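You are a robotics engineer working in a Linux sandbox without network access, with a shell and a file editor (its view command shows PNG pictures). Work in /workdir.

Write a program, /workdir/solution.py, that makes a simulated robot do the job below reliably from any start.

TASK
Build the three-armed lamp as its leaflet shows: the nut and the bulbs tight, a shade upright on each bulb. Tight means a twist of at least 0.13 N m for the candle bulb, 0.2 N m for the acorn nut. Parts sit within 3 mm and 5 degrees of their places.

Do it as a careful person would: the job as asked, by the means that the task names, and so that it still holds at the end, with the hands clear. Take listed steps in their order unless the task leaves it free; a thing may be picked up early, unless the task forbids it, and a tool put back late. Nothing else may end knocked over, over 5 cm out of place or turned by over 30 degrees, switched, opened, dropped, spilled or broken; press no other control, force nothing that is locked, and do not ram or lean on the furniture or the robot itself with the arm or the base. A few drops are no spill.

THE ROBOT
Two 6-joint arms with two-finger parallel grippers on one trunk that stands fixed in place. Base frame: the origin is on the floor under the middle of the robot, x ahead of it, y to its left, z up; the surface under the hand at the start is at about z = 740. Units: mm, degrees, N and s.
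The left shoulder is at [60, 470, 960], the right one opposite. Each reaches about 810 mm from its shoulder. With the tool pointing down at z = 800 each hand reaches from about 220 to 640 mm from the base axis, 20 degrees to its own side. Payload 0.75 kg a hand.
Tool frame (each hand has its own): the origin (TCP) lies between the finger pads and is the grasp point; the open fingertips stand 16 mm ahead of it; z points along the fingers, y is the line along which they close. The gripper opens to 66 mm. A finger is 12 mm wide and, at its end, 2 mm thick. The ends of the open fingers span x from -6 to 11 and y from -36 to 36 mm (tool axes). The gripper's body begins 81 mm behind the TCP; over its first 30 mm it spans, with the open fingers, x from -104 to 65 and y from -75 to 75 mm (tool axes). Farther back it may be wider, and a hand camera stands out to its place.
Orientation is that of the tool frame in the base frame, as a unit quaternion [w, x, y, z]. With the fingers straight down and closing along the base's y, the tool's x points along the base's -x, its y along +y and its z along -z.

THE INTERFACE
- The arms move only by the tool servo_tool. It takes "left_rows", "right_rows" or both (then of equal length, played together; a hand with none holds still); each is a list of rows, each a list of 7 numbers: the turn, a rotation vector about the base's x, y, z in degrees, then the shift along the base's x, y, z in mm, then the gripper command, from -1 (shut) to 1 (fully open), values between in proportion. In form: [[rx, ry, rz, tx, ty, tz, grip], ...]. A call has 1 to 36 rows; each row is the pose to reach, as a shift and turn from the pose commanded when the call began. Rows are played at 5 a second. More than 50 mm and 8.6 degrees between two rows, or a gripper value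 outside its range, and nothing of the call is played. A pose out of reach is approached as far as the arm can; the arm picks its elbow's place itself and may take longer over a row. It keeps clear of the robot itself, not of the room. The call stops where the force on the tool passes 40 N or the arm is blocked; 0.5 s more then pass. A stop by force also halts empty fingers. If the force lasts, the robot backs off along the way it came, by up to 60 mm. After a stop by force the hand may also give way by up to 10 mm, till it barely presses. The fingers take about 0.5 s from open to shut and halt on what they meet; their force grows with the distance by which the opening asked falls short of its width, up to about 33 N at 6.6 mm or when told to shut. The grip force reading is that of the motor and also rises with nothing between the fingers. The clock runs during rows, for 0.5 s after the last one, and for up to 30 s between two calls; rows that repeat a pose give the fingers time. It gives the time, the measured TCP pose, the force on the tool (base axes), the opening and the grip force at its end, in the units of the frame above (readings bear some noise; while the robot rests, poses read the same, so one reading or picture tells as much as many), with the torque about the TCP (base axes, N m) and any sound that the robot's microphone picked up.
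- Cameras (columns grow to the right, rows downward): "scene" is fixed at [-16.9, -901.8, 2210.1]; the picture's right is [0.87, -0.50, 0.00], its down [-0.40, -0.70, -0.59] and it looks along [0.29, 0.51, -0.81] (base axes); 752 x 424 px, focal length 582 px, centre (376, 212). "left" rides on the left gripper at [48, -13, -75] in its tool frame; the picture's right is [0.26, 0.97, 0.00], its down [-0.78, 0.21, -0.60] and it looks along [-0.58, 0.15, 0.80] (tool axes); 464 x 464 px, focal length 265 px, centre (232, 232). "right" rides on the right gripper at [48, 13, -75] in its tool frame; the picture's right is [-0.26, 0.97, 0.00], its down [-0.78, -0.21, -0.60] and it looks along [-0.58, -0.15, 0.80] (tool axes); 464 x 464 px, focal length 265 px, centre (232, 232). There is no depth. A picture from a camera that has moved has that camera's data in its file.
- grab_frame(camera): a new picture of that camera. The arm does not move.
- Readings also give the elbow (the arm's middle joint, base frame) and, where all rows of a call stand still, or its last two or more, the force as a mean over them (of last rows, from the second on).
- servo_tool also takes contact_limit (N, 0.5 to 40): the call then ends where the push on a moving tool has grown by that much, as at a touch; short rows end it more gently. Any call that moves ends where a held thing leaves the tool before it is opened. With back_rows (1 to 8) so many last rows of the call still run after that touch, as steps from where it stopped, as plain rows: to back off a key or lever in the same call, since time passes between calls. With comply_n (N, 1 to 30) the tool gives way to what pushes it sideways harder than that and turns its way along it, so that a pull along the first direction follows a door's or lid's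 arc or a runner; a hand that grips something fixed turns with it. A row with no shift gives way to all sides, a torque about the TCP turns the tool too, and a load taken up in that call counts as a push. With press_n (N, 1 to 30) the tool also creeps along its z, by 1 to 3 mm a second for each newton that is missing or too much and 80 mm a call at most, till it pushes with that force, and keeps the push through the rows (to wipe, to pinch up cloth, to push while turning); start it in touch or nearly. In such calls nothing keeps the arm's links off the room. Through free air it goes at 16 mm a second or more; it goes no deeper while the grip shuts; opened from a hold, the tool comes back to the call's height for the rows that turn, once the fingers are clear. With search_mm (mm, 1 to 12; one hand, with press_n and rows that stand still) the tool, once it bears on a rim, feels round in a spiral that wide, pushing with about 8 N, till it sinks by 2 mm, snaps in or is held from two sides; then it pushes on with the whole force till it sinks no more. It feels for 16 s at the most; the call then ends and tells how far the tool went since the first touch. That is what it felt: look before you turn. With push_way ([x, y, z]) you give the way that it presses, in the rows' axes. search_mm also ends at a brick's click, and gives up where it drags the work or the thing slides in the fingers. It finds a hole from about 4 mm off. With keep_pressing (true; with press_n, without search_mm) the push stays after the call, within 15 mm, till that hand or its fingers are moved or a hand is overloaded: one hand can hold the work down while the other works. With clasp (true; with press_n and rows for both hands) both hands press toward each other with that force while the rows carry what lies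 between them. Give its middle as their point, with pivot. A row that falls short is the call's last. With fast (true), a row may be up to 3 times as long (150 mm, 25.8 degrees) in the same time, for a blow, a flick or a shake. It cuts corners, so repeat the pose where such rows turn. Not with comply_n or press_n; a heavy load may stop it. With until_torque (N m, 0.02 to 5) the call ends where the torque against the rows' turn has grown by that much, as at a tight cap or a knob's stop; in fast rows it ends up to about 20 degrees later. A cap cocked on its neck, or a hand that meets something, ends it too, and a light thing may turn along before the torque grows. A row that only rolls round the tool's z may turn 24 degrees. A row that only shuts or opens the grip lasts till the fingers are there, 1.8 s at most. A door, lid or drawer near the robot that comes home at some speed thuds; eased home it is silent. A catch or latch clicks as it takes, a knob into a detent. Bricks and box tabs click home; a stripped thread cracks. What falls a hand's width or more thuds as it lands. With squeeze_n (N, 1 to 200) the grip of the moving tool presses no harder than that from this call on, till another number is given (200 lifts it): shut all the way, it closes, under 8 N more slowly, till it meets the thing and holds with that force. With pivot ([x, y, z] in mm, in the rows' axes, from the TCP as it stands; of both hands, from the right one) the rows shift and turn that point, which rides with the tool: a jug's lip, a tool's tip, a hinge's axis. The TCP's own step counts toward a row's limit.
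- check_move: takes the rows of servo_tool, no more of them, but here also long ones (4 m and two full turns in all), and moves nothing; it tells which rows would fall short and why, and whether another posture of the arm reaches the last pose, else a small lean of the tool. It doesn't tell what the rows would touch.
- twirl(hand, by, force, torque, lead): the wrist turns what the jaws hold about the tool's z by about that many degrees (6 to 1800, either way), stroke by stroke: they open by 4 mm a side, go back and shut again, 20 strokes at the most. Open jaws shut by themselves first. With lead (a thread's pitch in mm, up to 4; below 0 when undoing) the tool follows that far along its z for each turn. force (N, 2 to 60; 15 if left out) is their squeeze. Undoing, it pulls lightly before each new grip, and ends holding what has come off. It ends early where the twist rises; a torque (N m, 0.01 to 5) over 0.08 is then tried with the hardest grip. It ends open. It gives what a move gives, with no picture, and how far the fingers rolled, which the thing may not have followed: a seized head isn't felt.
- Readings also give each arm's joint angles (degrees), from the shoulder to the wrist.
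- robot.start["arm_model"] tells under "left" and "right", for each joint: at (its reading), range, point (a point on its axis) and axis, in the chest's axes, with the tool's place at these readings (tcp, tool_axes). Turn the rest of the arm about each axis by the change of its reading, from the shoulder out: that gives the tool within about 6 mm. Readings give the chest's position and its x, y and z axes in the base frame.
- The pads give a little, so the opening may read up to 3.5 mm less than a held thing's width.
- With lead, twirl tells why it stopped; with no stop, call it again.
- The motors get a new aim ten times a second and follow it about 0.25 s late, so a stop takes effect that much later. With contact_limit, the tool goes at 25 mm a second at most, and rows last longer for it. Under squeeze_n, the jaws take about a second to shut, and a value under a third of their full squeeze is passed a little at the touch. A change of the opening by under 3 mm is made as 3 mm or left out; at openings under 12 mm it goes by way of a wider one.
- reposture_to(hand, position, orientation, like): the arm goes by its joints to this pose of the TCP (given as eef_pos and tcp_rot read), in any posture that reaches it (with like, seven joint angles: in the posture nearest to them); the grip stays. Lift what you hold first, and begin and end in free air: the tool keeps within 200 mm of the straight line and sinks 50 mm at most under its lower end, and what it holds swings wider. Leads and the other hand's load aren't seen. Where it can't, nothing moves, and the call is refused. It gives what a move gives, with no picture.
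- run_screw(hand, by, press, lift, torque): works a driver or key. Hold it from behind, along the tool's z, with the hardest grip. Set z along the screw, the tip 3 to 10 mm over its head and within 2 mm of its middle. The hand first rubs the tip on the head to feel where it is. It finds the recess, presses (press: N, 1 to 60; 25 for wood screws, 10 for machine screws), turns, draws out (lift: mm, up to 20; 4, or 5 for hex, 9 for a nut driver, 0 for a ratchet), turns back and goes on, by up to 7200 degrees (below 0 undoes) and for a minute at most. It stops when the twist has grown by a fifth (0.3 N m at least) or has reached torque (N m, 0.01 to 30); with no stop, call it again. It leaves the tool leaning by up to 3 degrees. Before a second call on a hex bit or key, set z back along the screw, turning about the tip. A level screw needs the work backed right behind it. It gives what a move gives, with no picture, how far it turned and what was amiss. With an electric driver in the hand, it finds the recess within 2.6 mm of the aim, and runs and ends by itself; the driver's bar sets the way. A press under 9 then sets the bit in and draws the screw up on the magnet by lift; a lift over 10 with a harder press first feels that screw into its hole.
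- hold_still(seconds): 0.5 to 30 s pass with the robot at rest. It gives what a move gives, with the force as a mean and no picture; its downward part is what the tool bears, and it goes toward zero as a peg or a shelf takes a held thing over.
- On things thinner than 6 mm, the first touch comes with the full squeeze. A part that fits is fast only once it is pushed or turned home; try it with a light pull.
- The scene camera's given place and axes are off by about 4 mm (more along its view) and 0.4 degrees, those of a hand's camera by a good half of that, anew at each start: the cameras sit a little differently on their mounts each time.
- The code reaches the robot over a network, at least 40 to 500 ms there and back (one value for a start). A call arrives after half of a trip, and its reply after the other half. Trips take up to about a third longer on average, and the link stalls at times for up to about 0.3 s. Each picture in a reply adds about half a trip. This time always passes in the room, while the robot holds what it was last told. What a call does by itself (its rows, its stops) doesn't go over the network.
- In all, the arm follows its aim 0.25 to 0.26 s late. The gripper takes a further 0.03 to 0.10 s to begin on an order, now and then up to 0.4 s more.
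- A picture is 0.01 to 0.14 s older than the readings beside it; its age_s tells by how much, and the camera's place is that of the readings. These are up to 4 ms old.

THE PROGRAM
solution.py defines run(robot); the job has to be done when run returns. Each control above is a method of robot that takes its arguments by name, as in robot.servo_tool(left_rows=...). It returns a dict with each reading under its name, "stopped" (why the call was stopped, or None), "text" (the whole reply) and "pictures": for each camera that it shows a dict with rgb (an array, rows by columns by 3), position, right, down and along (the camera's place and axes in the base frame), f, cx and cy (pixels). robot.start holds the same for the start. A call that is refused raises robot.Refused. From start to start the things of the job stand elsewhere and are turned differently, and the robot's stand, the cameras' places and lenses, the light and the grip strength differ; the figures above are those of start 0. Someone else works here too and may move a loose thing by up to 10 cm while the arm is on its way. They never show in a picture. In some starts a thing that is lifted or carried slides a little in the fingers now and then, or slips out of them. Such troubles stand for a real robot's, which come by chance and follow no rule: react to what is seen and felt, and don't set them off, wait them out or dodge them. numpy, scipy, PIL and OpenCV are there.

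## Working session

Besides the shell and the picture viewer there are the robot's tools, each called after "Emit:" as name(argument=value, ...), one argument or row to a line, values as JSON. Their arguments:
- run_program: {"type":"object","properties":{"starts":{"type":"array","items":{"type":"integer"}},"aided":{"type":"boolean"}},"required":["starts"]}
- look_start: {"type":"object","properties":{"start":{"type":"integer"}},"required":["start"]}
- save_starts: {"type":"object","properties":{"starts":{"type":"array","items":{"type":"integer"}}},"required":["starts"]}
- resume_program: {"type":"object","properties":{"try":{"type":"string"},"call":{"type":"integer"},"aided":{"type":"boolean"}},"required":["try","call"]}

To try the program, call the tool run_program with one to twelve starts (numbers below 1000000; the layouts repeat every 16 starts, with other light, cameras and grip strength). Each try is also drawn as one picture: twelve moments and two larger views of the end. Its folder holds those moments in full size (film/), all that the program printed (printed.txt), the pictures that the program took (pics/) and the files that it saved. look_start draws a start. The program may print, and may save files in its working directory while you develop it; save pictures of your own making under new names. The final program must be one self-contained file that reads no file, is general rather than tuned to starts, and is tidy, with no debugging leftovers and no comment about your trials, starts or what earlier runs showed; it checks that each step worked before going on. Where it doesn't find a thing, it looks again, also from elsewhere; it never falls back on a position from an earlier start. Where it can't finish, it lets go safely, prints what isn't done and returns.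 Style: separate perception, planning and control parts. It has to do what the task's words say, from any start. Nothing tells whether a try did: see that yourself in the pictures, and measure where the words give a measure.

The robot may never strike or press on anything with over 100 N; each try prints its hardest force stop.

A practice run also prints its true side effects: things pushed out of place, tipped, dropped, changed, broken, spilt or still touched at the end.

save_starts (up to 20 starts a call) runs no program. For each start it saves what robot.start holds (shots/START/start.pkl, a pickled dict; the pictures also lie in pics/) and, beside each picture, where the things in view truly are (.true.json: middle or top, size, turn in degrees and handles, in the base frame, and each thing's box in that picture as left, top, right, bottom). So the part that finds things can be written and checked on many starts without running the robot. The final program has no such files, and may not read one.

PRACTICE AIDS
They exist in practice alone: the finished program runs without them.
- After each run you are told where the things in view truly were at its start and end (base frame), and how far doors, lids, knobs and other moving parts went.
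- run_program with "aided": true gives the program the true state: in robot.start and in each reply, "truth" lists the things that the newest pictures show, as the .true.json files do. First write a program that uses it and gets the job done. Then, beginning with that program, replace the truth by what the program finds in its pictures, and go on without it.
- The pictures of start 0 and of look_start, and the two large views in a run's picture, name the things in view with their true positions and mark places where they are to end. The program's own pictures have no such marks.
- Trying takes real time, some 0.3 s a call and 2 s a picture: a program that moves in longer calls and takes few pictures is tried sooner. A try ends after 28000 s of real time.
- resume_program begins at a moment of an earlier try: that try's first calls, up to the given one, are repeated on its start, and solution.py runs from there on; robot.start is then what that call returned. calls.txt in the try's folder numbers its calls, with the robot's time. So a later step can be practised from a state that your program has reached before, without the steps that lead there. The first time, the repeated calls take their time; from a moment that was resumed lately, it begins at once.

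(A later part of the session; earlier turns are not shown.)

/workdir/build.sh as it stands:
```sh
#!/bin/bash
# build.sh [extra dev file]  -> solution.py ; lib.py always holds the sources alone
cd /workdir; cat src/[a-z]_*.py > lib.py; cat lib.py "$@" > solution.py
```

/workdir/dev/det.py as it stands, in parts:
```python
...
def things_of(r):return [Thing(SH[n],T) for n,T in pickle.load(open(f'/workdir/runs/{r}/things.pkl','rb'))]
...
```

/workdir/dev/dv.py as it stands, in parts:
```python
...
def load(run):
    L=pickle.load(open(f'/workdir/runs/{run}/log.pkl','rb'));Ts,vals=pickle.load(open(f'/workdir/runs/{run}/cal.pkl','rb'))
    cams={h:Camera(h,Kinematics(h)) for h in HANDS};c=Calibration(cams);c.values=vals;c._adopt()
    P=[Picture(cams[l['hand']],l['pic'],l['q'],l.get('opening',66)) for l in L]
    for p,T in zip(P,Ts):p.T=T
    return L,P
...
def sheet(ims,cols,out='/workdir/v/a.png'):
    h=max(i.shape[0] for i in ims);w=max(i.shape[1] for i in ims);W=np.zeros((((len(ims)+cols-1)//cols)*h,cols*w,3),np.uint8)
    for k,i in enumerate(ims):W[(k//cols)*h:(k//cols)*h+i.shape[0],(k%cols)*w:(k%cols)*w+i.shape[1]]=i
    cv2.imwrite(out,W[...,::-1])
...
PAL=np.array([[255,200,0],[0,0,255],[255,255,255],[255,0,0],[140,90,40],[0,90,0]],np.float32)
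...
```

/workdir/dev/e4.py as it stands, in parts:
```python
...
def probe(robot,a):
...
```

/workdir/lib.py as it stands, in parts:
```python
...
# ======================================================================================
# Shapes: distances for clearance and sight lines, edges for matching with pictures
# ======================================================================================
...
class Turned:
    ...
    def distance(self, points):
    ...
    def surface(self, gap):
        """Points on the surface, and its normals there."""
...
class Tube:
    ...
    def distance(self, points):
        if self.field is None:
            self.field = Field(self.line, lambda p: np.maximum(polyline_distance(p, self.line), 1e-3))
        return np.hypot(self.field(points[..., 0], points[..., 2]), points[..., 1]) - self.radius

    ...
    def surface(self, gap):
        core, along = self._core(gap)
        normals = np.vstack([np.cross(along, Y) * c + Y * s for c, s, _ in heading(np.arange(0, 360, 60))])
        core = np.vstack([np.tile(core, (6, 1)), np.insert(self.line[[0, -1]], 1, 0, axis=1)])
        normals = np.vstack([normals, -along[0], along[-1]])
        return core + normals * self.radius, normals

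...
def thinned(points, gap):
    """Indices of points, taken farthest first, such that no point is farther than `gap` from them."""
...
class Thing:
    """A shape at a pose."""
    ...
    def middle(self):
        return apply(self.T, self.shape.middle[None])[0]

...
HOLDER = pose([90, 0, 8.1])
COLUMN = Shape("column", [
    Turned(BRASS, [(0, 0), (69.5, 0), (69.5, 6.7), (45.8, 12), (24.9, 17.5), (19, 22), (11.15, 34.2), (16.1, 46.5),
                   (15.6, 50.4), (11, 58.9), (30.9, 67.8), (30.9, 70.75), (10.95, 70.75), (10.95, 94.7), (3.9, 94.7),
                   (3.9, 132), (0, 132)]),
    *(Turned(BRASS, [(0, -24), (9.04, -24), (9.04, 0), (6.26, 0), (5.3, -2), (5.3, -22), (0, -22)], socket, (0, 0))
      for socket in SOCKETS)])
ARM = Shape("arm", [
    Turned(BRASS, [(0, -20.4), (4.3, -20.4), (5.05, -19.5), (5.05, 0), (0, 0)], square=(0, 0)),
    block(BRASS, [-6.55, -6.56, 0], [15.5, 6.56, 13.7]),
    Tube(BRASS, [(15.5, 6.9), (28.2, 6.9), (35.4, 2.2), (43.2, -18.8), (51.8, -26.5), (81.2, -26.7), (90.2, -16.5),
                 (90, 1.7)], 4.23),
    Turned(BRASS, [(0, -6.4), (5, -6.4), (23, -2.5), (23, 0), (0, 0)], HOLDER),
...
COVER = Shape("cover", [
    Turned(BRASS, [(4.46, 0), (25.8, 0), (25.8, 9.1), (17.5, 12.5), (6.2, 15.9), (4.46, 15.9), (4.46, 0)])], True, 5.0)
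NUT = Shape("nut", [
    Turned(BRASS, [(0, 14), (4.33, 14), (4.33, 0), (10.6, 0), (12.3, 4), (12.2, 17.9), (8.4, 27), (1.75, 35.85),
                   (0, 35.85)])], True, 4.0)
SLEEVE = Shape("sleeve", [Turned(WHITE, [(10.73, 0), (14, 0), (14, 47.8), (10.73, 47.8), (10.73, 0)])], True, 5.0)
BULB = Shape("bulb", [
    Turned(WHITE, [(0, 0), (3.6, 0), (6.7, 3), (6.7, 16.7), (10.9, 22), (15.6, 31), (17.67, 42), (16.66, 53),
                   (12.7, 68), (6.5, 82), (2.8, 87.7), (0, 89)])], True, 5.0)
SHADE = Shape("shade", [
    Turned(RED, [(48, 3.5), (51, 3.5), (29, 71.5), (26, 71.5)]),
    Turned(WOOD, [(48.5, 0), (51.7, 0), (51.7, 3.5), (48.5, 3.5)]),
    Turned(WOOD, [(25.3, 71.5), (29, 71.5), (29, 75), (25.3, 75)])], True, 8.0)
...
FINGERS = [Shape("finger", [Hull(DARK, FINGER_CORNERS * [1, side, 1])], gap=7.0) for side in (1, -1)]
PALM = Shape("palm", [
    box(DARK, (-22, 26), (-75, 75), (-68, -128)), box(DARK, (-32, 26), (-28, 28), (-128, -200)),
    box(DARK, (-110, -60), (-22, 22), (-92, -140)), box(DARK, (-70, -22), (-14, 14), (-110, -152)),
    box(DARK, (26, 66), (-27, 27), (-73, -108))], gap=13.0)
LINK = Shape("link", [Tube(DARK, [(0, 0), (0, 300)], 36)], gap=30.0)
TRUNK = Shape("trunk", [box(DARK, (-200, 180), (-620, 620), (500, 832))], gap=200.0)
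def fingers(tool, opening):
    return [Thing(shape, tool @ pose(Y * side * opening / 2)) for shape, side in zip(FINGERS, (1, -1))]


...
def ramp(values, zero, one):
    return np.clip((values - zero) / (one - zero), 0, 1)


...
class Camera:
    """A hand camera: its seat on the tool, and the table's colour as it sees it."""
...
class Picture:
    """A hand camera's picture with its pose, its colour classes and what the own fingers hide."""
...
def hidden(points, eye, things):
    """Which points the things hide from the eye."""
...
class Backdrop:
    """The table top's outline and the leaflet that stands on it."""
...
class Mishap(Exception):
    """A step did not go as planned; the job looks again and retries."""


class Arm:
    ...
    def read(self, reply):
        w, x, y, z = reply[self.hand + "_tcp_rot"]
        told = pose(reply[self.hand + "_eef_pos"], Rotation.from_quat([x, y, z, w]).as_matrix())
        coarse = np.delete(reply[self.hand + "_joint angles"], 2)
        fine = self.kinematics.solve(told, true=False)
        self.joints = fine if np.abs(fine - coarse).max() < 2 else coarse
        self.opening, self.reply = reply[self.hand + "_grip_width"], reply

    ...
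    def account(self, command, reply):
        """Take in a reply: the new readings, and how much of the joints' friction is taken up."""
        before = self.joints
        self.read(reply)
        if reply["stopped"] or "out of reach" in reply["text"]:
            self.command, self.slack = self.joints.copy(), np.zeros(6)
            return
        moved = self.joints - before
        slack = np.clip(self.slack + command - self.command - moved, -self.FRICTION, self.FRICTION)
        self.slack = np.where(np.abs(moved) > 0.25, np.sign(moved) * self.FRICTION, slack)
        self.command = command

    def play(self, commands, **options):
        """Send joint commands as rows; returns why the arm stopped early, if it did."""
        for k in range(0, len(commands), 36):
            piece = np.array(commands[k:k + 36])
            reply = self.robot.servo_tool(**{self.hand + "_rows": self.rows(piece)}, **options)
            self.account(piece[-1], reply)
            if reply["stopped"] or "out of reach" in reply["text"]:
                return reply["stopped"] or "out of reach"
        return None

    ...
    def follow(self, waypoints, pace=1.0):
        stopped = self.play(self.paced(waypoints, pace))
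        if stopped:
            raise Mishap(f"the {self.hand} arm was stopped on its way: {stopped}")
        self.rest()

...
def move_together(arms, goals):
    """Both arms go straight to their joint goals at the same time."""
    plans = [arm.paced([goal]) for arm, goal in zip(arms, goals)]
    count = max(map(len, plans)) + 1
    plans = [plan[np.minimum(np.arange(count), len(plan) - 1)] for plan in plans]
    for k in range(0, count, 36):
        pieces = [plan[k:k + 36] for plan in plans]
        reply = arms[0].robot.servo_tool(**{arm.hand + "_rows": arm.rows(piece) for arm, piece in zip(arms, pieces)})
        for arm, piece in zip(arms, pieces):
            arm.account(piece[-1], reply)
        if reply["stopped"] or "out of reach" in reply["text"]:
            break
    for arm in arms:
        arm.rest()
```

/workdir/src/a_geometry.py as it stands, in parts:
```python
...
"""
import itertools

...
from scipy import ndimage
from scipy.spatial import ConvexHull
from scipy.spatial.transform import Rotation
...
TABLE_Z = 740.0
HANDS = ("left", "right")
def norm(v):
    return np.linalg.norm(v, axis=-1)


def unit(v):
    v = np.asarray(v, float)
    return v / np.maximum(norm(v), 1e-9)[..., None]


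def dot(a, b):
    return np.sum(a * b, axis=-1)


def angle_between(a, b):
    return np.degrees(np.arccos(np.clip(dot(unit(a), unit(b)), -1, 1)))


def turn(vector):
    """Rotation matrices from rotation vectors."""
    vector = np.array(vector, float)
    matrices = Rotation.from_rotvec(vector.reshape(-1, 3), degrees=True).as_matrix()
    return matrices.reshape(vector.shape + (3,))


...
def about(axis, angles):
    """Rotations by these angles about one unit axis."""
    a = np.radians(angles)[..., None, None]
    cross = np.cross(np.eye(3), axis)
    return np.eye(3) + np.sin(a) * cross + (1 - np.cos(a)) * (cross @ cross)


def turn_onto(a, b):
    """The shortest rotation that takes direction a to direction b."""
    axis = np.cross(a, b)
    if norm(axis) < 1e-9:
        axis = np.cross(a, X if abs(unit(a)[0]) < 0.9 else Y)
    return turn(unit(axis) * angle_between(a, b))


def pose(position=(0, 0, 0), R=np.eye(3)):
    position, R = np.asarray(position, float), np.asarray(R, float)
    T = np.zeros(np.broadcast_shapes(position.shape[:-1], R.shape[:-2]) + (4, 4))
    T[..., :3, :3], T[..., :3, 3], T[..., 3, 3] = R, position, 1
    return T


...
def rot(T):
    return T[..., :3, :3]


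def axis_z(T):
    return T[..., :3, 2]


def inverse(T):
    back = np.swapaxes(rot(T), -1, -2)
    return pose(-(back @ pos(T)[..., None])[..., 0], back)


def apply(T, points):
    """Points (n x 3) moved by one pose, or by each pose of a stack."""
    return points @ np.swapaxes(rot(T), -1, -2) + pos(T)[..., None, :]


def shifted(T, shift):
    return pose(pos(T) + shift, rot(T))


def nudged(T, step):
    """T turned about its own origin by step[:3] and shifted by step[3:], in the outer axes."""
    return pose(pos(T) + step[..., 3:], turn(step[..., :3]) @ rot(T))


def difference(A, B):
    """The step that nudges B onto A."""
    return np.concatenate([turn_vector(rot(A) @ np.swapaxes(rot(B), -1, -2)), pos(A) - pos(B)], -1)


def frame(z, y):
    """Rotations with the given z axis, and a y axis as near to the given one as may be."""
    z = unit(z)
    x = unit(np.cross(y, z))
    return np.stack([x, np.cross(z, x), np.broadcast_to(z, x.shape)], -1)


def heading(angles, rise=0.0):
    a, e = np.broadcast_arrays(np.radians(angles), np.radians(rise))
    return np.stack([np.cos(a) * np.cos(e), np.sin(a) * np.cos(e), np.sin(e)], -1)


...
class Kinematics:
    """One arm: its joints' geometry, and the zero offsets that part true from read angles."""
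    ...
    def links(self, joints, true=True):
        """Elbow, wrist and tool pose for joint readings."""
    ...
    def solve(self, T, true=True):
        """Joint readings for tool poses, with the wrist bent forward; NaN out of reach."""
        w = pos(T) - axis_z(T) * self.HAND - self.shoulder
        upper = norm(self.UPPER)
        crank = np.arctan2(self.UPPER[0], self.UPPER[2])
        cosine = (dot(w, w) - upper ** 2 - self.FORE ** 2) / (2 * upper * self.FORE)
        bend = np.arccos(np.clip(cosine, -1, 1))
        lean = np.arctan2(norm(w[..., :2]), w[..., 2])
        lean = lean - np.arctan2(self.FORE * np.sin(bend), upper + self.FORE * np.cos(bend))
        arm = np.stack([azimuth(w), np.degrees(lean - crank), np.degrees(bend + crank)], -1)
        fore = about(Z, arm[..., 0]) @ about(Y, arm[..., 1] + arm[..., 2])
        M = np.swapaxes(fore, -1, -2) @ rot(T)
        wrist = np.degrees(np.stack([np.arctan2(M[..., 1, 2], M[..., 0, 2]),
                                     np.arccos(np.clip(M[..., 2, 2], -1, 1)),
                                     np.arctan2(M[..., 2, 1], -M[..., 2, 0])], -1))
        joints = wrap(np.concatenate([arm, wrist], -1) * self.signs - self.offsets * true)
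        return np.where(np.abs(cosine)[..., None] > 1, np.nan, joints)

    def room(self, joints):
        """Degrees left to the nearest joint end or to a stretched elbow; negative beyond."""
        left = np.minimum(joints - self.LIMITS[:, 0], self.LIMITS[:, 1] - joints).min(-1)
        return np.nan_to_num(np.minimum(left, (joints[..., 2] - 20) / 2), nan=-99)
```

View /workdir/start0/pics/000_scene.png

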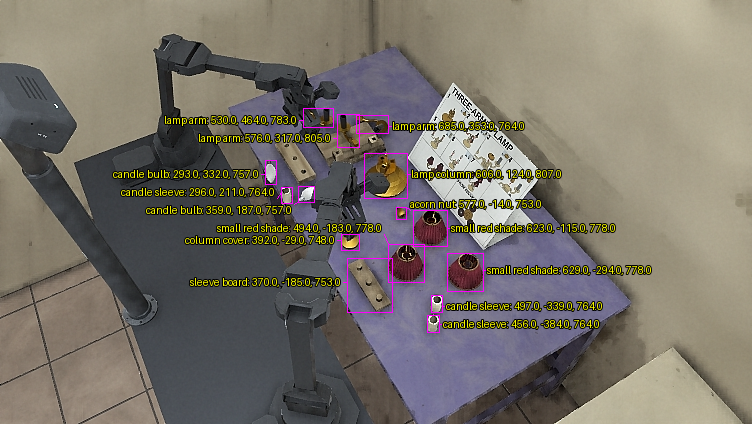

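```bash
cd /workdir && cat > src/h_clearance.py <<'EOF'


# ======================================================================================
# Planning: clearance and paths
# ======================================================================================

class Probe:
    """Points of a moving body, in small clusters so that far things are ruled out quickly."""

    def __init__(self, points, spacing, padding=0.0):
        seeds = points[thinned(points, spacing)]
        owner = norm(points[:, None] - seeds).argmin(1)
        self.clusters = np.array([np.resize(points[owner == k], (np.bincount(owner).max(), 3)) for k in range(len(seeds))])
        self.centres = self.clusters.mean(1)
        self.radii = norm(self.clusters - self.centres[:, None]).max(1)
        self.points, self.padding = points, padding

    def clearance(self, poses, things, within):
        """For each pose, the gap to the table and the things, cut off at `within`."""
        reach = within + self.padding
        gaps = np.minimum((poses[:, 2, :3] @ self.points.T).min(1) + poses[:, 2, 3] - TABLE_Z, reach)
        centres = apply(poses, self.centres)
        for thing in things:
            rows, columns = np.nonzero(thing.distance(centres, reach + self.radii.max() + 1) - self.radii < gaps[:, None])
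            if len(rows):
                np.minimum.at(gaps, rows, thing.distance(apply(poses[rows], self.clusters[columns]), reach).min(1))
        return gaps - self.padding


def finger_probe(shape):
    skin = shape.pieces[0].surface(1.5)[0]
    tip = skin[skin[:, 2] > -4]
    return Probe(np.vstack([tip[thinned(tip, 2.5)], shape.points]), 16)


FINGER_PROBES = [finger_probe(shape) for shape in FINGERS]
PALM_PROBE = Probe(PALM.points, 36, 6)
LINK_PROBE = Probe(np.outer(np.arange(0, 301, 20), Z), 50, 46)


@functools.cache
def load_probe(shape):
    return Probe(shape.points, 20)


def hand_clearance(tools, openings, things, within):
    """The gap that fingers and palm keep at these tool poses."""
    half = np.broadcast_to(openings, len(tools))[:, None] * Y / 2
    gaps = [probe.clearance(tools @ pose(half * side), things, within) for probe, side in zip(FINGER_PROBES, (1, -1))]
    return np.minimum.reduce([*gaps, PALM_PROBE.clearance(tools, things, within)])


def forearm_pose(elbow, wrist):
    return pose(elbow, frame(wrist - elbow, np.cross(wrist - elbow, [0.01, 0.02, 1])))


def arm_body(kinematics, joints, opening):
    """An arm as things that the other one has to avoid."""
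    elbow, wrist, tool = kinematics.links(joints)
    return [*fingers(tool, opening), Thing(PALM, tool), Thing(LINK, forearm_pose(elbow, wrist))]


class Space:
    """The room that one arm has among some things, with its opening and its load (posed in the tool)."""

    MARGIN = 22.0

    def __init__(self, kinematics, things, opening, load=None, table=None):
        self.kinematics, self.opening, self.load, self.table = kinematics, opening, load, table
        self.things = [*things, Thing(TRUNK, pose())]

    def clearance(self, joints, within=MARGIN, opening=None):
        """The smallest gap for each set of joint angles; -99 out of reach."""
        result = np.full(len(joints), -99.0)
        valid = self.kinematics.room(joints) > -1.5
        if valid.any():
            elbow, wrist, tools = self.kinematics.links(joints[valid])
            openings = np.broadcast_to(self.opening if opening is None else opening, len(joints))[valid]
            gaps = [hand_clearance(tools, openings, self.things, within),
                    LINK_PROBE.clearance(forearm_pose(elbow, wrist), self.things, within)]
            if self.load:
                gaps.append(load_probe(self.load.shape).clearance(tools @ self.load.T, self.things, within))
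            result[valid] = np.minimum.reduce(gaps)
        return result

    def line_clearance(self, starts, shifts, steps, within=8.0, opening=None):
        """The smallest gap while tool poses go straight by these shifts; -99 where they cannot."""
        gaps, before = np.full(len(starts), float(within)), None
        for share in np.linspace(0, 1, steps):
            joints = self.kinematics.solve(shifted(starts, shifts * share))
            if before is not None:
                joints[~(np.abs(joints - before).max(1) < 40)] = np.nan
            joints[gaps < -3] = np.nan
            gaps, before = np.minimum(gaps, self.clearance(joints, within, opening)), joints
        return gaps

    def _safety(self, joints):
        """Clearance, less what a load risks by leaving the table's outline or by leaning."""
        gaps = self.clearance(joints)
        if self.load:
            poses = self.kinematics.tool(joints) @ self.load.T
            gaps = np.minimum(gaps, -self.table.distance(apply(poses, self.load.shape.middle[None])[:, 0]) / 2)
            gaps = np.minimum(gaps, self.MARGIN + MOST_LEAN.get(self.load.shape, 180) - angle_between(axis_z(poses), Z))
        return gaps

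    def _stations(self, start, goal, count, random):
        """Free joint angles round and above the straight way."""
        between = start + (goal - start) * np.clip(random.uniform(-0.3, 1.3, (count * 6, 1)), 0, 1)
        scales = random.uniform(0.1, 1, (len(between), 1))
        tools = self.kinematics.tool(between)
        if self.load and self.load.shape in MOST_LEAN:
            tools[:, :3, :3] = np.array([turn_onto(axis, Z) for axis in axis_z(tools @ self.load.T)]) @ rot(tools)
            turns = random.normal(size=(len(tools), 3)) * Z * 30
        else:
            turns = random.normal(size=(len(tools), 3)) * 30
        shifts = random.normal(size=(len(tools), 3)) * [110, 110, 70] + Z * 110
        joints = self.kinematics.solve(nudged(tools, np.hstack([turns, shifts]) * scales))
        joints = joints[self.kinematics.room(joints) > 2]
        return joints[self._safety(joints) > self.MARGIN - 0.1][:count]

    def path(self, start, goal):
        """Joint waypoints from start to goal, or None. Tight ends may be left and entered gradually."""
        ends = np.array([start, goal])
        end_gaps, end_tools = self._safety(ends), self.kinematics.tool(ends)
        random = np.random.default_rng(1)

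        def is_free(a, b):
            joints = np.linspace(a, b, int(travel(a, b) / 14) + 3)[1:-1]
            steps = difference(self.kinematics.tool(joints)[:, None], end_tools)
            needed = (end_gaps - 2.5 + 0.2 * (norm(steps[..., 3:]) + norm(steps[..., :3]))).min(1)
            needed = np.minimum(needed, self.MARGIN - 2)
            return all((self._safety(joints[k::3]) > needed[k::3]).all() for k in (1, 0, 2))

        if is_free(start, goal):
            return [goal]
        for count in (40, 110):
            nodes = np.vstack([ends, self._stations(start, goal, count, random)])
            costs, checked = travel(nodes[:, None], nodes) + 60, set()
            costs[0, 1] = costs[1, 0] = np.inf
            while len(checked) < 4 * count:
                lengths, before = dijkstra(costs, indices=1, return_predecessors=True)
                if np.isinf(lengths[0]):
                    break
                route = [0]
                while route[-1] != 1:
                    route.append(before[route[-1]])
                for i, j in zip(route, route[1:]):
                    if (i, j) not in checked:
                        checked |= {(i, j)}
                        if not is_free(nodes[i], nodes[j]):
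                            costs[i, j] = costs[j, i] = np.inf
                            break
                else:
                    return list(nodes[route[1:]])
        return None


MOST_LEAN = {COLUMN: 6, SHADE: 20}


def travel(a, b):
    """Roughly how far the hand's corners go between two sets of joint angles."""
    return norm((a - b) * [9, 9, 7, 3.5, 3.5, 2])
EOF
cat > src/i_grasps.py <<'EOF'


# ======================================================================================
# Planning: grasps, hand-overs and viewpoints
# ======================================================================================

OPEN = 66.0
STAND_OFF = 55.0
FINGER_MIDDLE = 2.5
SPINS = pose(R=about(Z, np.arange(0, 360, 12)))


def pinches(place, tilts, depth):
    """Tool poses that close along a place's y, coming from its z side tilted towards its x side."""
    ways = -heading(0, 90 - np.asarray(tilts, float))
    turns = np.concatenate([frame(ways, Y), frame(ways, -Y)])
    return place @ pose(R=turns) @ pose([-FINGER_MIDDLE, 0, -depth])


class Grasps:
    """Tool poses in a part's frame, each with the width held, a merit, and whether it is fit for mounting.

    For a round part each pose stands for all its spins about the part's axis.
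    """

    def __init__(self, shape, *families):
        self.spins = SPINS if shape.round else SPINS[:1]
        self.poses = np.concatenate([family[0].reshape(-1, 4, 4) for family in families])
        counts = [family[0].size // 16 for family in families]
        self.widths, self.merits, self.mounts = (np.repeat([family[k] for family in families], counts) for k in (1, 2, 3))
        aloft = pose(Z * 2000)
        part = [Thing(shape, aloft)]
        fits = hand_clearance(aloft @ self.poses, self.widths + 3, part, 3) > 0
        for back in (0, 15, 30, 45):
            fits &= hand_clearance(aloft @ self.poses @ pose(-Z * back), opening_for(self.widths), part, 3) > 1.5
        self.poses, self.widths, self.merits, self.mounts = (a[fits] for a in (self.poses, self.widths, self.merits, self.mounts))


def opening_for(widths, play=16.0):
    return np.minimum(widths + play, OPEN)


@functools.cache
def grasps_of(shape):
    def round_(height, width, depths, tilts=range(0, 181, 15), mounts=True):
        return [(pinches(pose(Z * height), tilts, depth), width, -0.25 * k * abs(depth - depths[0]), mounts)
                for k, depth in enumerate(depths)]

    if shape is ARM:
        block_, bow = pose([4.5, 0, 7.5]), pose([66, 0, -26.6], about(Y, 90))
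        return Grasps(shape, (pinches(block_, range(-30, 31, 15), 10.5), 13.1, 2.0, True),
                      *((HOLDER @ SPINS[::2, None] @ pinches(pose(Z * 29), range(0, 136, 15), depth), 20.7, merit, False)
                        for depth, merit in ((5, 0.0), (9, -1.0))),
                      (bow @ SPINS[::2, None] @ pinches(pose(), range(60, 121, 15), 11), 8.5, -4.0, False))
    return Grasps(shape, *{
        COLUMN: round_(119, 7.8, (6,), range(0, 91, 15)),
        COVER: round_(5.5, 51.6, (12.5,)) + round_(7, 51.6, (12.5,)),
        NUT: round_(12, 24.5, (6, 9)),
        SLEEVE: round_(33, 28, (4, 8)),
        BULB: round_(43, 35.3, (2, 6)),
        SHADE: round_(72, 58, (12,))}[shape])


def comfort(kinematics, tools):
    """A score for tool poses: far from the joints' ends, and not leaning much."""
    lean = angle_between(axis_z(tools), -Z)
    return np.minimum(kinematics.room(kinematics.solve(tools)), 12) / 3 - (lean / 45) ** 2


def reach_scores(space, tools, widths, shifts):
    """Scores of tool poses that are entered or left along the tool's z with open fingers, and by `shifts` shut."""
    flat, widths = tools.reshape(-1, 4, 4), np.broadcast_to(widths, tools.shape[:-2]).ravel()
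    scores = np.full(len(flat), -np.inf)
    rows = np.nonzero((space.kinematics.room(space.kinematics.solve(flat)) > 1) & (axis_z(flat)[:, 2] < 0.3))[0]
    gaps = space.line_clearance(flat[rows], -axis_z(flat[rows]) * STAND_OFF, 4, opening=opening_for(widths[rows]))
    rows, gaps = rows[gaps > 0.5], gaps[gaps > 0.5]
    gaps = np.minimum(gaps, space.line_clearance(flat[rows], shifts, 3, opening=widths[rows]))
    scores[rows] = np.where(gaps > 0.5, 4 * np.log(np.maximum(gaps, 0.5) / 8) + comfort(space.kinematics, flat[rows]), -np.inf)
    return scores.reshape(tools.shape[:-2])


def viewpoints(camera, space, target, start, others=(), distance=170.0, lowest=12.0, points=None):
    """Joint angles from which the camera sees the target point well, best first.

    `others` are places that it has been seen from; a view from another side is worth more.
    """
    random = np.random.default_rng(2)
    sights = -heading(random.uniform(0, 360, 1500), random.uniform(lowest, 75, 1500))
    eyes = target - sights * distance * random.uniform(0.9, 1.3, (1500, 1))
    aims = frame(sights, random.normal(size=(1500, 3)) * 0.7 - Z) @ turn([-10, 0, 0])
    joints = camera.kinematics.solve(pose(eyes, aims) @ inverse(camera.mount))
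    costs = travel(joints, start) / 400 + 2 * norm(eyes - target) / distance + ramp(camera.kinematics.room(joints), 10, 3)
    for other in others:
        costs += 4 * np.abs(dot(sights, unit(target - other))) ** 3
    rows = np.nonzero(camera.kinematics.room(joints) > 3)[0]
    rows = rows[np.argsort(costs[rows])[:300]]
    rows = rows[space.clearance(joints[rows], 30) > 26][:60]
    points = target[None] if points is None else points
    costs = costs[rows] + [6 * hidden(points, eye, space.things).mean() for eye in eyes[rows]]
    return joints[rows[np.argsort(costs)]]
EOF
cat > src/m_control.py <<'EOF'


# ======================================================================================
# Control: one arm
# ======================================================================================

class Mishap(Exception):
    """A step did not go as planned; the job looks again and retries."""


class Arm:
    """Moves one arm. A joint follows its command only once its friction is taken up; `slack` tracks that."""

    FRICTION = np.array([0.45, 0.6, 0.5, 0.45, 0.35, 0.45])

    def __init__(self, robot, hand):
        self.robot, self.hand = robot, hand
        self.kinematics = Kinematics(hand)
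        self.camera = Camera(hand, self.kinematics)
        self.joints = self.opening = self.reply = self.load = None
        self.grip, self.slack = 1.0, np.zeros(6)
        self.read(robot.start)

    def read(self, reply):
        w, x, y, z = reply[self.hand + "_tcp_rot"]
        told = pose(reply[self.hand + "_eef_pos"], Rotation.from_quat([x, y, z, w]).as_matrix())
        coarse = np.delete(reply[self.hand + "_joint angles"], 2)
        fine = self.kinematics.solve(told, true=False)
        self.joints = fine if np.abs(fine - coarse).max() < 2 else coarse
        self.opening, self.reply = reply[self.hand + "_grip_width"], reply

    @property
    def tool(self):
        return self.kinematics.tool(self.joints)

    @property
    def carried(self):
        return Thing(self.load.shape, self.tool @ self.load.T)

    @property
    def command(self):
        return self.joints + self.slack

    @property
    def body(self):
        return arm_body(self.kinematics, self.joints, self.opening) + ([self.carried] if self.load else [])

    def rows(self, commands, origin):
        told = self.kinematics.tool(np.vstack([origin, commands]), true=False)
        return [[*map(float, step), self.grip] for step in difference(told[1:], told[0])]

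    def account(self, command, reply):
        """Take in a reply: the new readings, and how much of the joints' friction is taken up."""
        before = self.joints
        self.read(reply)
        moved = self.joints - before
        slack = np.clip(command - self.joints, -self.FRICTION, self.FRICTION)
        self.slack = np.where(np.abs(moved) > 0.12, np.sign(moved) * self.FRICTION, slack)

    def play(self, commands, **options):
        """Send joint commands as rows; returns why the arm stopped early, if it did."""
        origin = self.command
        for k in range(0, len(commands), 36):
            piece = np.array(commands[k:k + 36])
            reply = self.robot.servo_tool(**{self.hand + "_rows": self.rows(piece, origin)}, **options)
            origin = piece[-1]
            self.account(origin, reply)
            if reply["stopped"] or "out of reach" in reply["text"]:
                self.slack = np.zeros(6)
                return reply["stopped"] or "out of reach"
        return None

    def paced(self, dense, pace):
        """Commands along a line of joint angles, one for each row: easing in and out, and leading by the friction."""
        told = self.kinematics.tool(dense, true=False)
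        steps = difference(told[1:], told[:-1])
        cost = np.maximum.reduce([norm(steps[:, :3]) / 7.0, norm(steps[:, 3:]) / 36, np.abs(np.diff(dense, axis=0)).max(1) / 10])
        along = np.concatenate([[0], np.cumsum(cost / pace + 1e-9)])
        weights = np.concatenate([[0.5], np.ones(int(along[-1])), [0.6, 0.25]])
        marks = np.concatenate([[0], np.cumsum(weights)]) / weights.sum() * along[-1]
        joints = np.stack([np.interp(marks, along, joint) for joint in dense.T], 1)
        lead, commands = self.slack, []
        for before, after in zip(joints, joints[1:]):
            lead = np.clip(lead + 12 * (after - before), -self.FRICTION, self.FRICTION)
            commands.append(after + lead)
        return commands

    def follow(self, waypoints, pace=1.0):
        """Go through free air along joint waypoints."""
        commands = [command for a, b in zip([self.joints, *waypoints], waypoints)
                    for command in self.paced(np.linspace(a, b, 40), pace)]
        stopped = self.play(commands + commands[-1:])
        if stopped:
            raise Mishap(f"the {self.hand} arm was stopped on its way: {stopped}")
        self.rest(waypoints[-1])

    def rest(self, goal):
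        """Wait while the arm is still catching up with its goal."""
        for _ in range(4):
            before = self.joints
            if travel(before, goal) < 12:
                return
            self.play([self.command])
            if travel(before, self.joints) < 1.5:
                return

    def slide(self, goal, pace=0.4, **options):
        """Take the tool straight to a pose; returns why it stopped early, if it did."""
        start = self.tool
        dense = self.kinematics.solve(nudged(start, np.linspace(0, 1, 20)[:, None] * difference(goal, start)))
        if not np.abs(np.diff(dense, axis=0)).max() < 20:
            raise Mishap(f"the {self.hand} arm cannot go straight there")
        commands = self.paced(dense, pace)
        return self.play(commands + commands[-1:], **options)

    def settle(self, goal, point=np.zeros(3), tolerance=(1.0, 1.0, 1.0), tries=7):
        """Creep up to a pose until a point of the tool is within tolerance: in turn, sideways and in height."""
        target, centre = self.kinematics.solve(goal), pose(point)
        if np.isnan(target).any():
            raise Mishap(f"the {self.hand} arm cannot reach that far")
        for k in range(tries + 1):
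            error = difference(goal @ centre, self.tool @ centre)
            miss = np.max(np.array([norm(error[:3]), norm(error[3:5]), abs(error[5])]) / tolerance)
            if miss < 1 + 0.08 * k or k == tries:
                return miss
            step = self._fewest_joints(target - self.joints, centre, np.repeat(tolerance, (3, 2, 1)))
            lead = np.where(step == 0, self.slack, np.sign(step) * self.FRICTION)
            self.play([self.joints + step + self.slack + 0.7 * (lead - self.slack)] * 2)

    def _fewest_joints(self, step, centre, tolerance):
        """A joint step that does nearly as well as the given one but leaves the joints alone that may stay."""
        J = difference(self.kinematics.tool(self.joints + np.eye(6) * 0.01) @ centre, self.tool @ centre).T / 0.01
        J = J / tolerance[:, None]
        best, lowest = step, np.inf
        for used in itertools.product((0, 1), repeat=6):
            A = J * used
            trial = np.linalg.solve(A.T @ A + 0.02 * np.eye(6), A.T @ J @ step)
            cost = norm(J @ (trial - step)) ** 2 + np.sum((0.22 * norm(A.T)) ** 2 * np.where(trial * self.slack < 0, 0.5, 0.25))
            if any(used) and cost < lowest:
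                best, lowest = trial * used, cost
        return best

    def open_to(self, opening):
        self.grip = float(np.clip(opening / 33 - 1, -1, 1))
        self.play([self.command] * 3)

    def shut(self, force):
        self.grip = -1.0
        self.play([self.command] * 6, squeeze_n=force)

    def press(self, force, rows=5, **options):
        """Creep down until the tool pushes with that force."""
        self.play([self.command] * rows, press_n=force, push_way=[0, 0, -1], **options)
        self.slack = np.zeros(6)

    def twirl(self, **options):
        self.read(self.robot.twirl(hand=self.hand, **options))
        self.grip, self.slack = float(np.clip(self.opening / 33 - 1, -1, 1)), np.zeros(6)

    def picture(self):
        data = self.robot.grab_frame(camera=self.hand)["pictures"][self.hand]
        return Picture(self.camera, data, self.joints, self.opening)


def move_together(arms, goals):
    """Both arms go straight to their joint goals at the same time."""
    plans = [np.array(arm.paced(np.linspace(arm.joints, goal, 40), 1.0)) for arm, goal in zip(arms, goals)]
    count = max(map(len, plans)) + 1
    plans = [np.vstack([arm.command, plan[np.minimum(np.arange(count), len(plan) - 1)]]) for arm, plan in zip(arms, plans)]
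    for k in range(0, count, 36):
        rows = {arm.hand + "_rows": arm.rows(plan[k + 1:k + 37], plan[k]) for arm, plan in zip(arms, plans)}
        reply = arms[0].robot.servo_tool(**rows)
        for arm, plan in zip(arms, plans):
            arm.account(plan[:k + 37][-1], reply)
        if reply["stopped"] or "out of reach" in reply["text"]:
            break
    for arm, goal in zip(arms, goals):
        arm.rest(goal)
EOF
sed -i 's/^import itertools/import functools\nimport itertools/; s/^from scipy.spatial import ConvexHull/from scipy.sparse.csgraph import dijkstra\nfrom scipy.spatial import ConvexHull/' src/a_geometry.py
./build.sh; python -V; cat > /tmp/t1.py <<'EOF'
import time;t=time.time()
from dev.det import *
print('import',time.time()-t,[p.clusters.shape for p in (*FINGER_PROBES,PALM_PROBE,LINK_PROBE)])
for s in (COLUMN,ARM,COVER,NUT,SLEEVE,BULB,SHADE):
    t=time.time();g=grasps_of(s);print(s.name,len(g.poses),g.mounts.sum(),round(time.time()-t,2),len(s.points),sorted(set(angle_between(axis_z(g.poses),-Z).round().astype(int)))[-1])
for r in (0,1,2,3,5,6,7,8,9,10,11,12):
    th=things_of(f'006_start{r}');t=time.time();o=[]
    for p in th:
        if p.shape in (COLUMN,ARM,COVER,NUT,SLEEVE,BULB,SHADE):
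            g=grasps_of(p.shape);b=[]
            for h in HANDS:
                sp=Space(Kinematics(h),[x for x in th if x is not p],66)
                sc=reach_scores(sp,p.T@g.spins[:,None]@g.poses,g.widths,Z*45)+g.merits;b.append(sc.max())
            o.append(f'{p.shape.name[:3]}{max(b):.0f}')
    print(r,round(time.time()-t,1),' '.join(o))
EOF
PYTHONPATH=. python /tmp/t1.py; cat runs/006_start0/calls.txt | tail -12 | cut -c1-200
```

```text
Python 3.13.15
38 32.5 s check_move
39 32.5 s check_move
40 32.6 s check_move
41 32.6 s check_move
42 32.7 s check_move
43 32.7 s check_move
44 32.8 s check_move
45 32.8 s check_move
46 32.9 s check_move
47 32.9 s check_move
48 33.0 s check_move
49 33.0 s check_moveTraceback (most recent call last):
  File "/tmp/t1.py", line 2, in <module>
    from dev.det import *
  File "/workdir/dev/det.py", line 1, in <module>
    from dev.dv import *
  File "/workdir/dev/dv.py", line 2, in <module>
    from lib import *
  File "/workdir/lib.py", line 9, in <module>
    import cv2
ModuleNotFoundError: No module named 'cv2'
```

```bash
cd /workdir && echo "PP=$PYTHONPATH"; PYTHONPATH=$PYTHONPATH:. python /tmp/t1.py; head -36 runs/006_start0/calls.txt | tail -12 | cut -c1-200
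```

```text
import 1.4615740776062012 [(20, 37, 3), (20, 37, 3), (34, 12, 3), (5, 5, 3)]
column 14 14 0.01 565 90
arm 565 9 0.23 236 180
cover 52 52 0.0 120 180
nut 52 52 0.01 111 180
sleeve 52 52 0.01 119 180
bulb 52 52 0.01 166 180
shade 4 4 0.01 193 15
0 0.8 col-inf sha4 sha-inf sha4 arm4 arm2 arm6 cov0 bul2 bul1 sle2 sle4 nut-inf
1 1.0 col-inf sha4 sha4 sha-inf arm4 arm6 cov0 bul2 bul3 bul2 sle4 sle3 sle4 nut-inf
2 1.3 col-inf sha4 sha4 sha4 arm4 arm4 cov0 bul2 bul1 bul0 sle4 sle4 sle2 nut1
3 0.9 col-inf sha4 sha4 sha-inf arm5 arm6 arm4 cov0 bul2 bul2 bul2 sle1 sle4 nut4
5 1.2 col4 sha4 sha4 sha4 arm6 arm4 arm4 cov-0 bul1 bul1 bul1 sle-1 sle4 sle3 nut4
6 1.1 col-inf sha4 sha4 sha1 arm1 arm4 arm6 cov0 bul1 bul1 bul2 sle4 sle2 nut-0
7 0.9 col-inf sha4 sha4 sha4 arm-0 arm6 arm-0 cov-0 bul1 bul3 bul-0 sle4 sle3
8 1.2 col-inf sha4 sha4 sha4 arm4 arm4 arm6 cov-0 bul-inf bul1 bul2 sle3 sle3 sle4 nut2
9 1.4 col-inf sha4 sha4 sha4 arm-2 arm-2 arm6 cov0 bul2 bul2 bul4 sle4 sle4 sle4 nut-2
10 1.1 col4 sha4 sha-inf sha4 arm-0 arm4 arm-1 cov4 bul2 bul3 bul1 sle4 sle2 sle2 nut-inf
11 1.3 col-inf sha4 sha4 sha3 arm3 arm-3 arm6 cov0 bul3 bul2 bul4 sle4 sle2 sle4 nut2
12 1.4 col-inf sha4 sha4 sha4 arm4 arm4 arm6 cov-0 bul-3 bul2 bul1 sle4 sle2 sle2 nut2
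25 28.3 s servo_tool
26 29.1 s servo_tool
27 29.9 s servo_tool
28 29.9 s grab_frame
29 30.0 s grab_frame
30 32.0 s servo_tool
31 32.0 s grab_frame
32 32.1 s grab_frame
33 32.2 s grab_frame
34 32.3 s check_move
35 32.3 s check_move
36 32.4 s check_move
```

```bash
cd /workdir && cat >> dev/dv.py <<'EOF'
def plan_map(things,table=None,s=0.55,label='',extra=()):
    W,H=int(1150*s),int(640*s);im=np.full((H,W,3),60,np.uint8)
    px=lambda p:np.stack([(620-p[...,1])*s,(800-p[...,0])*s],-1).astype(np.int32)
    if table is not None:cv2.fillConvexPoly(im,cv2.convexHull(px(table.hull.points)),(70,70,120))
    for y in(470,-470):cv2.circle(im,tuple(map(int,px(np.array([60,y])))),int(555*s),(0,130,0),1)
    for x in range(200,800,100):cv2.line(im,(0,int((800-x)*s)),(8,int((800-x)*s)),(255,255,0));cv2.putText(im,str(x),(10,int((800-x)*s)+4),0,0.3,(255,255,0))
    for t in sorted(things,key=lambda t:t.middle[2]):
        for q,m in zip(px(apply(t.T,t.shape.points)),t.shape.materials):cv2.circle(im,tuple(map(int,q)),2 if t.shape.radius>75 and t.shape is not ARM else 1,tuple(map(float,PAL[m])),-1)
    for t in extra:
        for q in px(apply(t.T,t.shape.points)):cv2.circle(im,tuple(map(int,q)),0,(0,255,255),-1)
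    cv2.putText(im,label,(2,12),0,0.45,(255,255,0));return im
EOF
cat > /tmp/t2.py <<'EOF'
from dev.det import *
ims=[]
for r in (0,1,2,3,5,6,7,8,9,10,11,12):
    th=things_of(f'006_start{r}');L,P=load(f'006_start{r}');BD=Backdrop(P);pickle.dump(BD.table.hull.points,open(f'runs/006_start{r}/table.pkl','wb'))
    ims.append(plan_map(th,BD.table,0.45,str(r)))
sheet(ims,3)
EOF
python /tmp/t2.py
```

```text
(no output)
```

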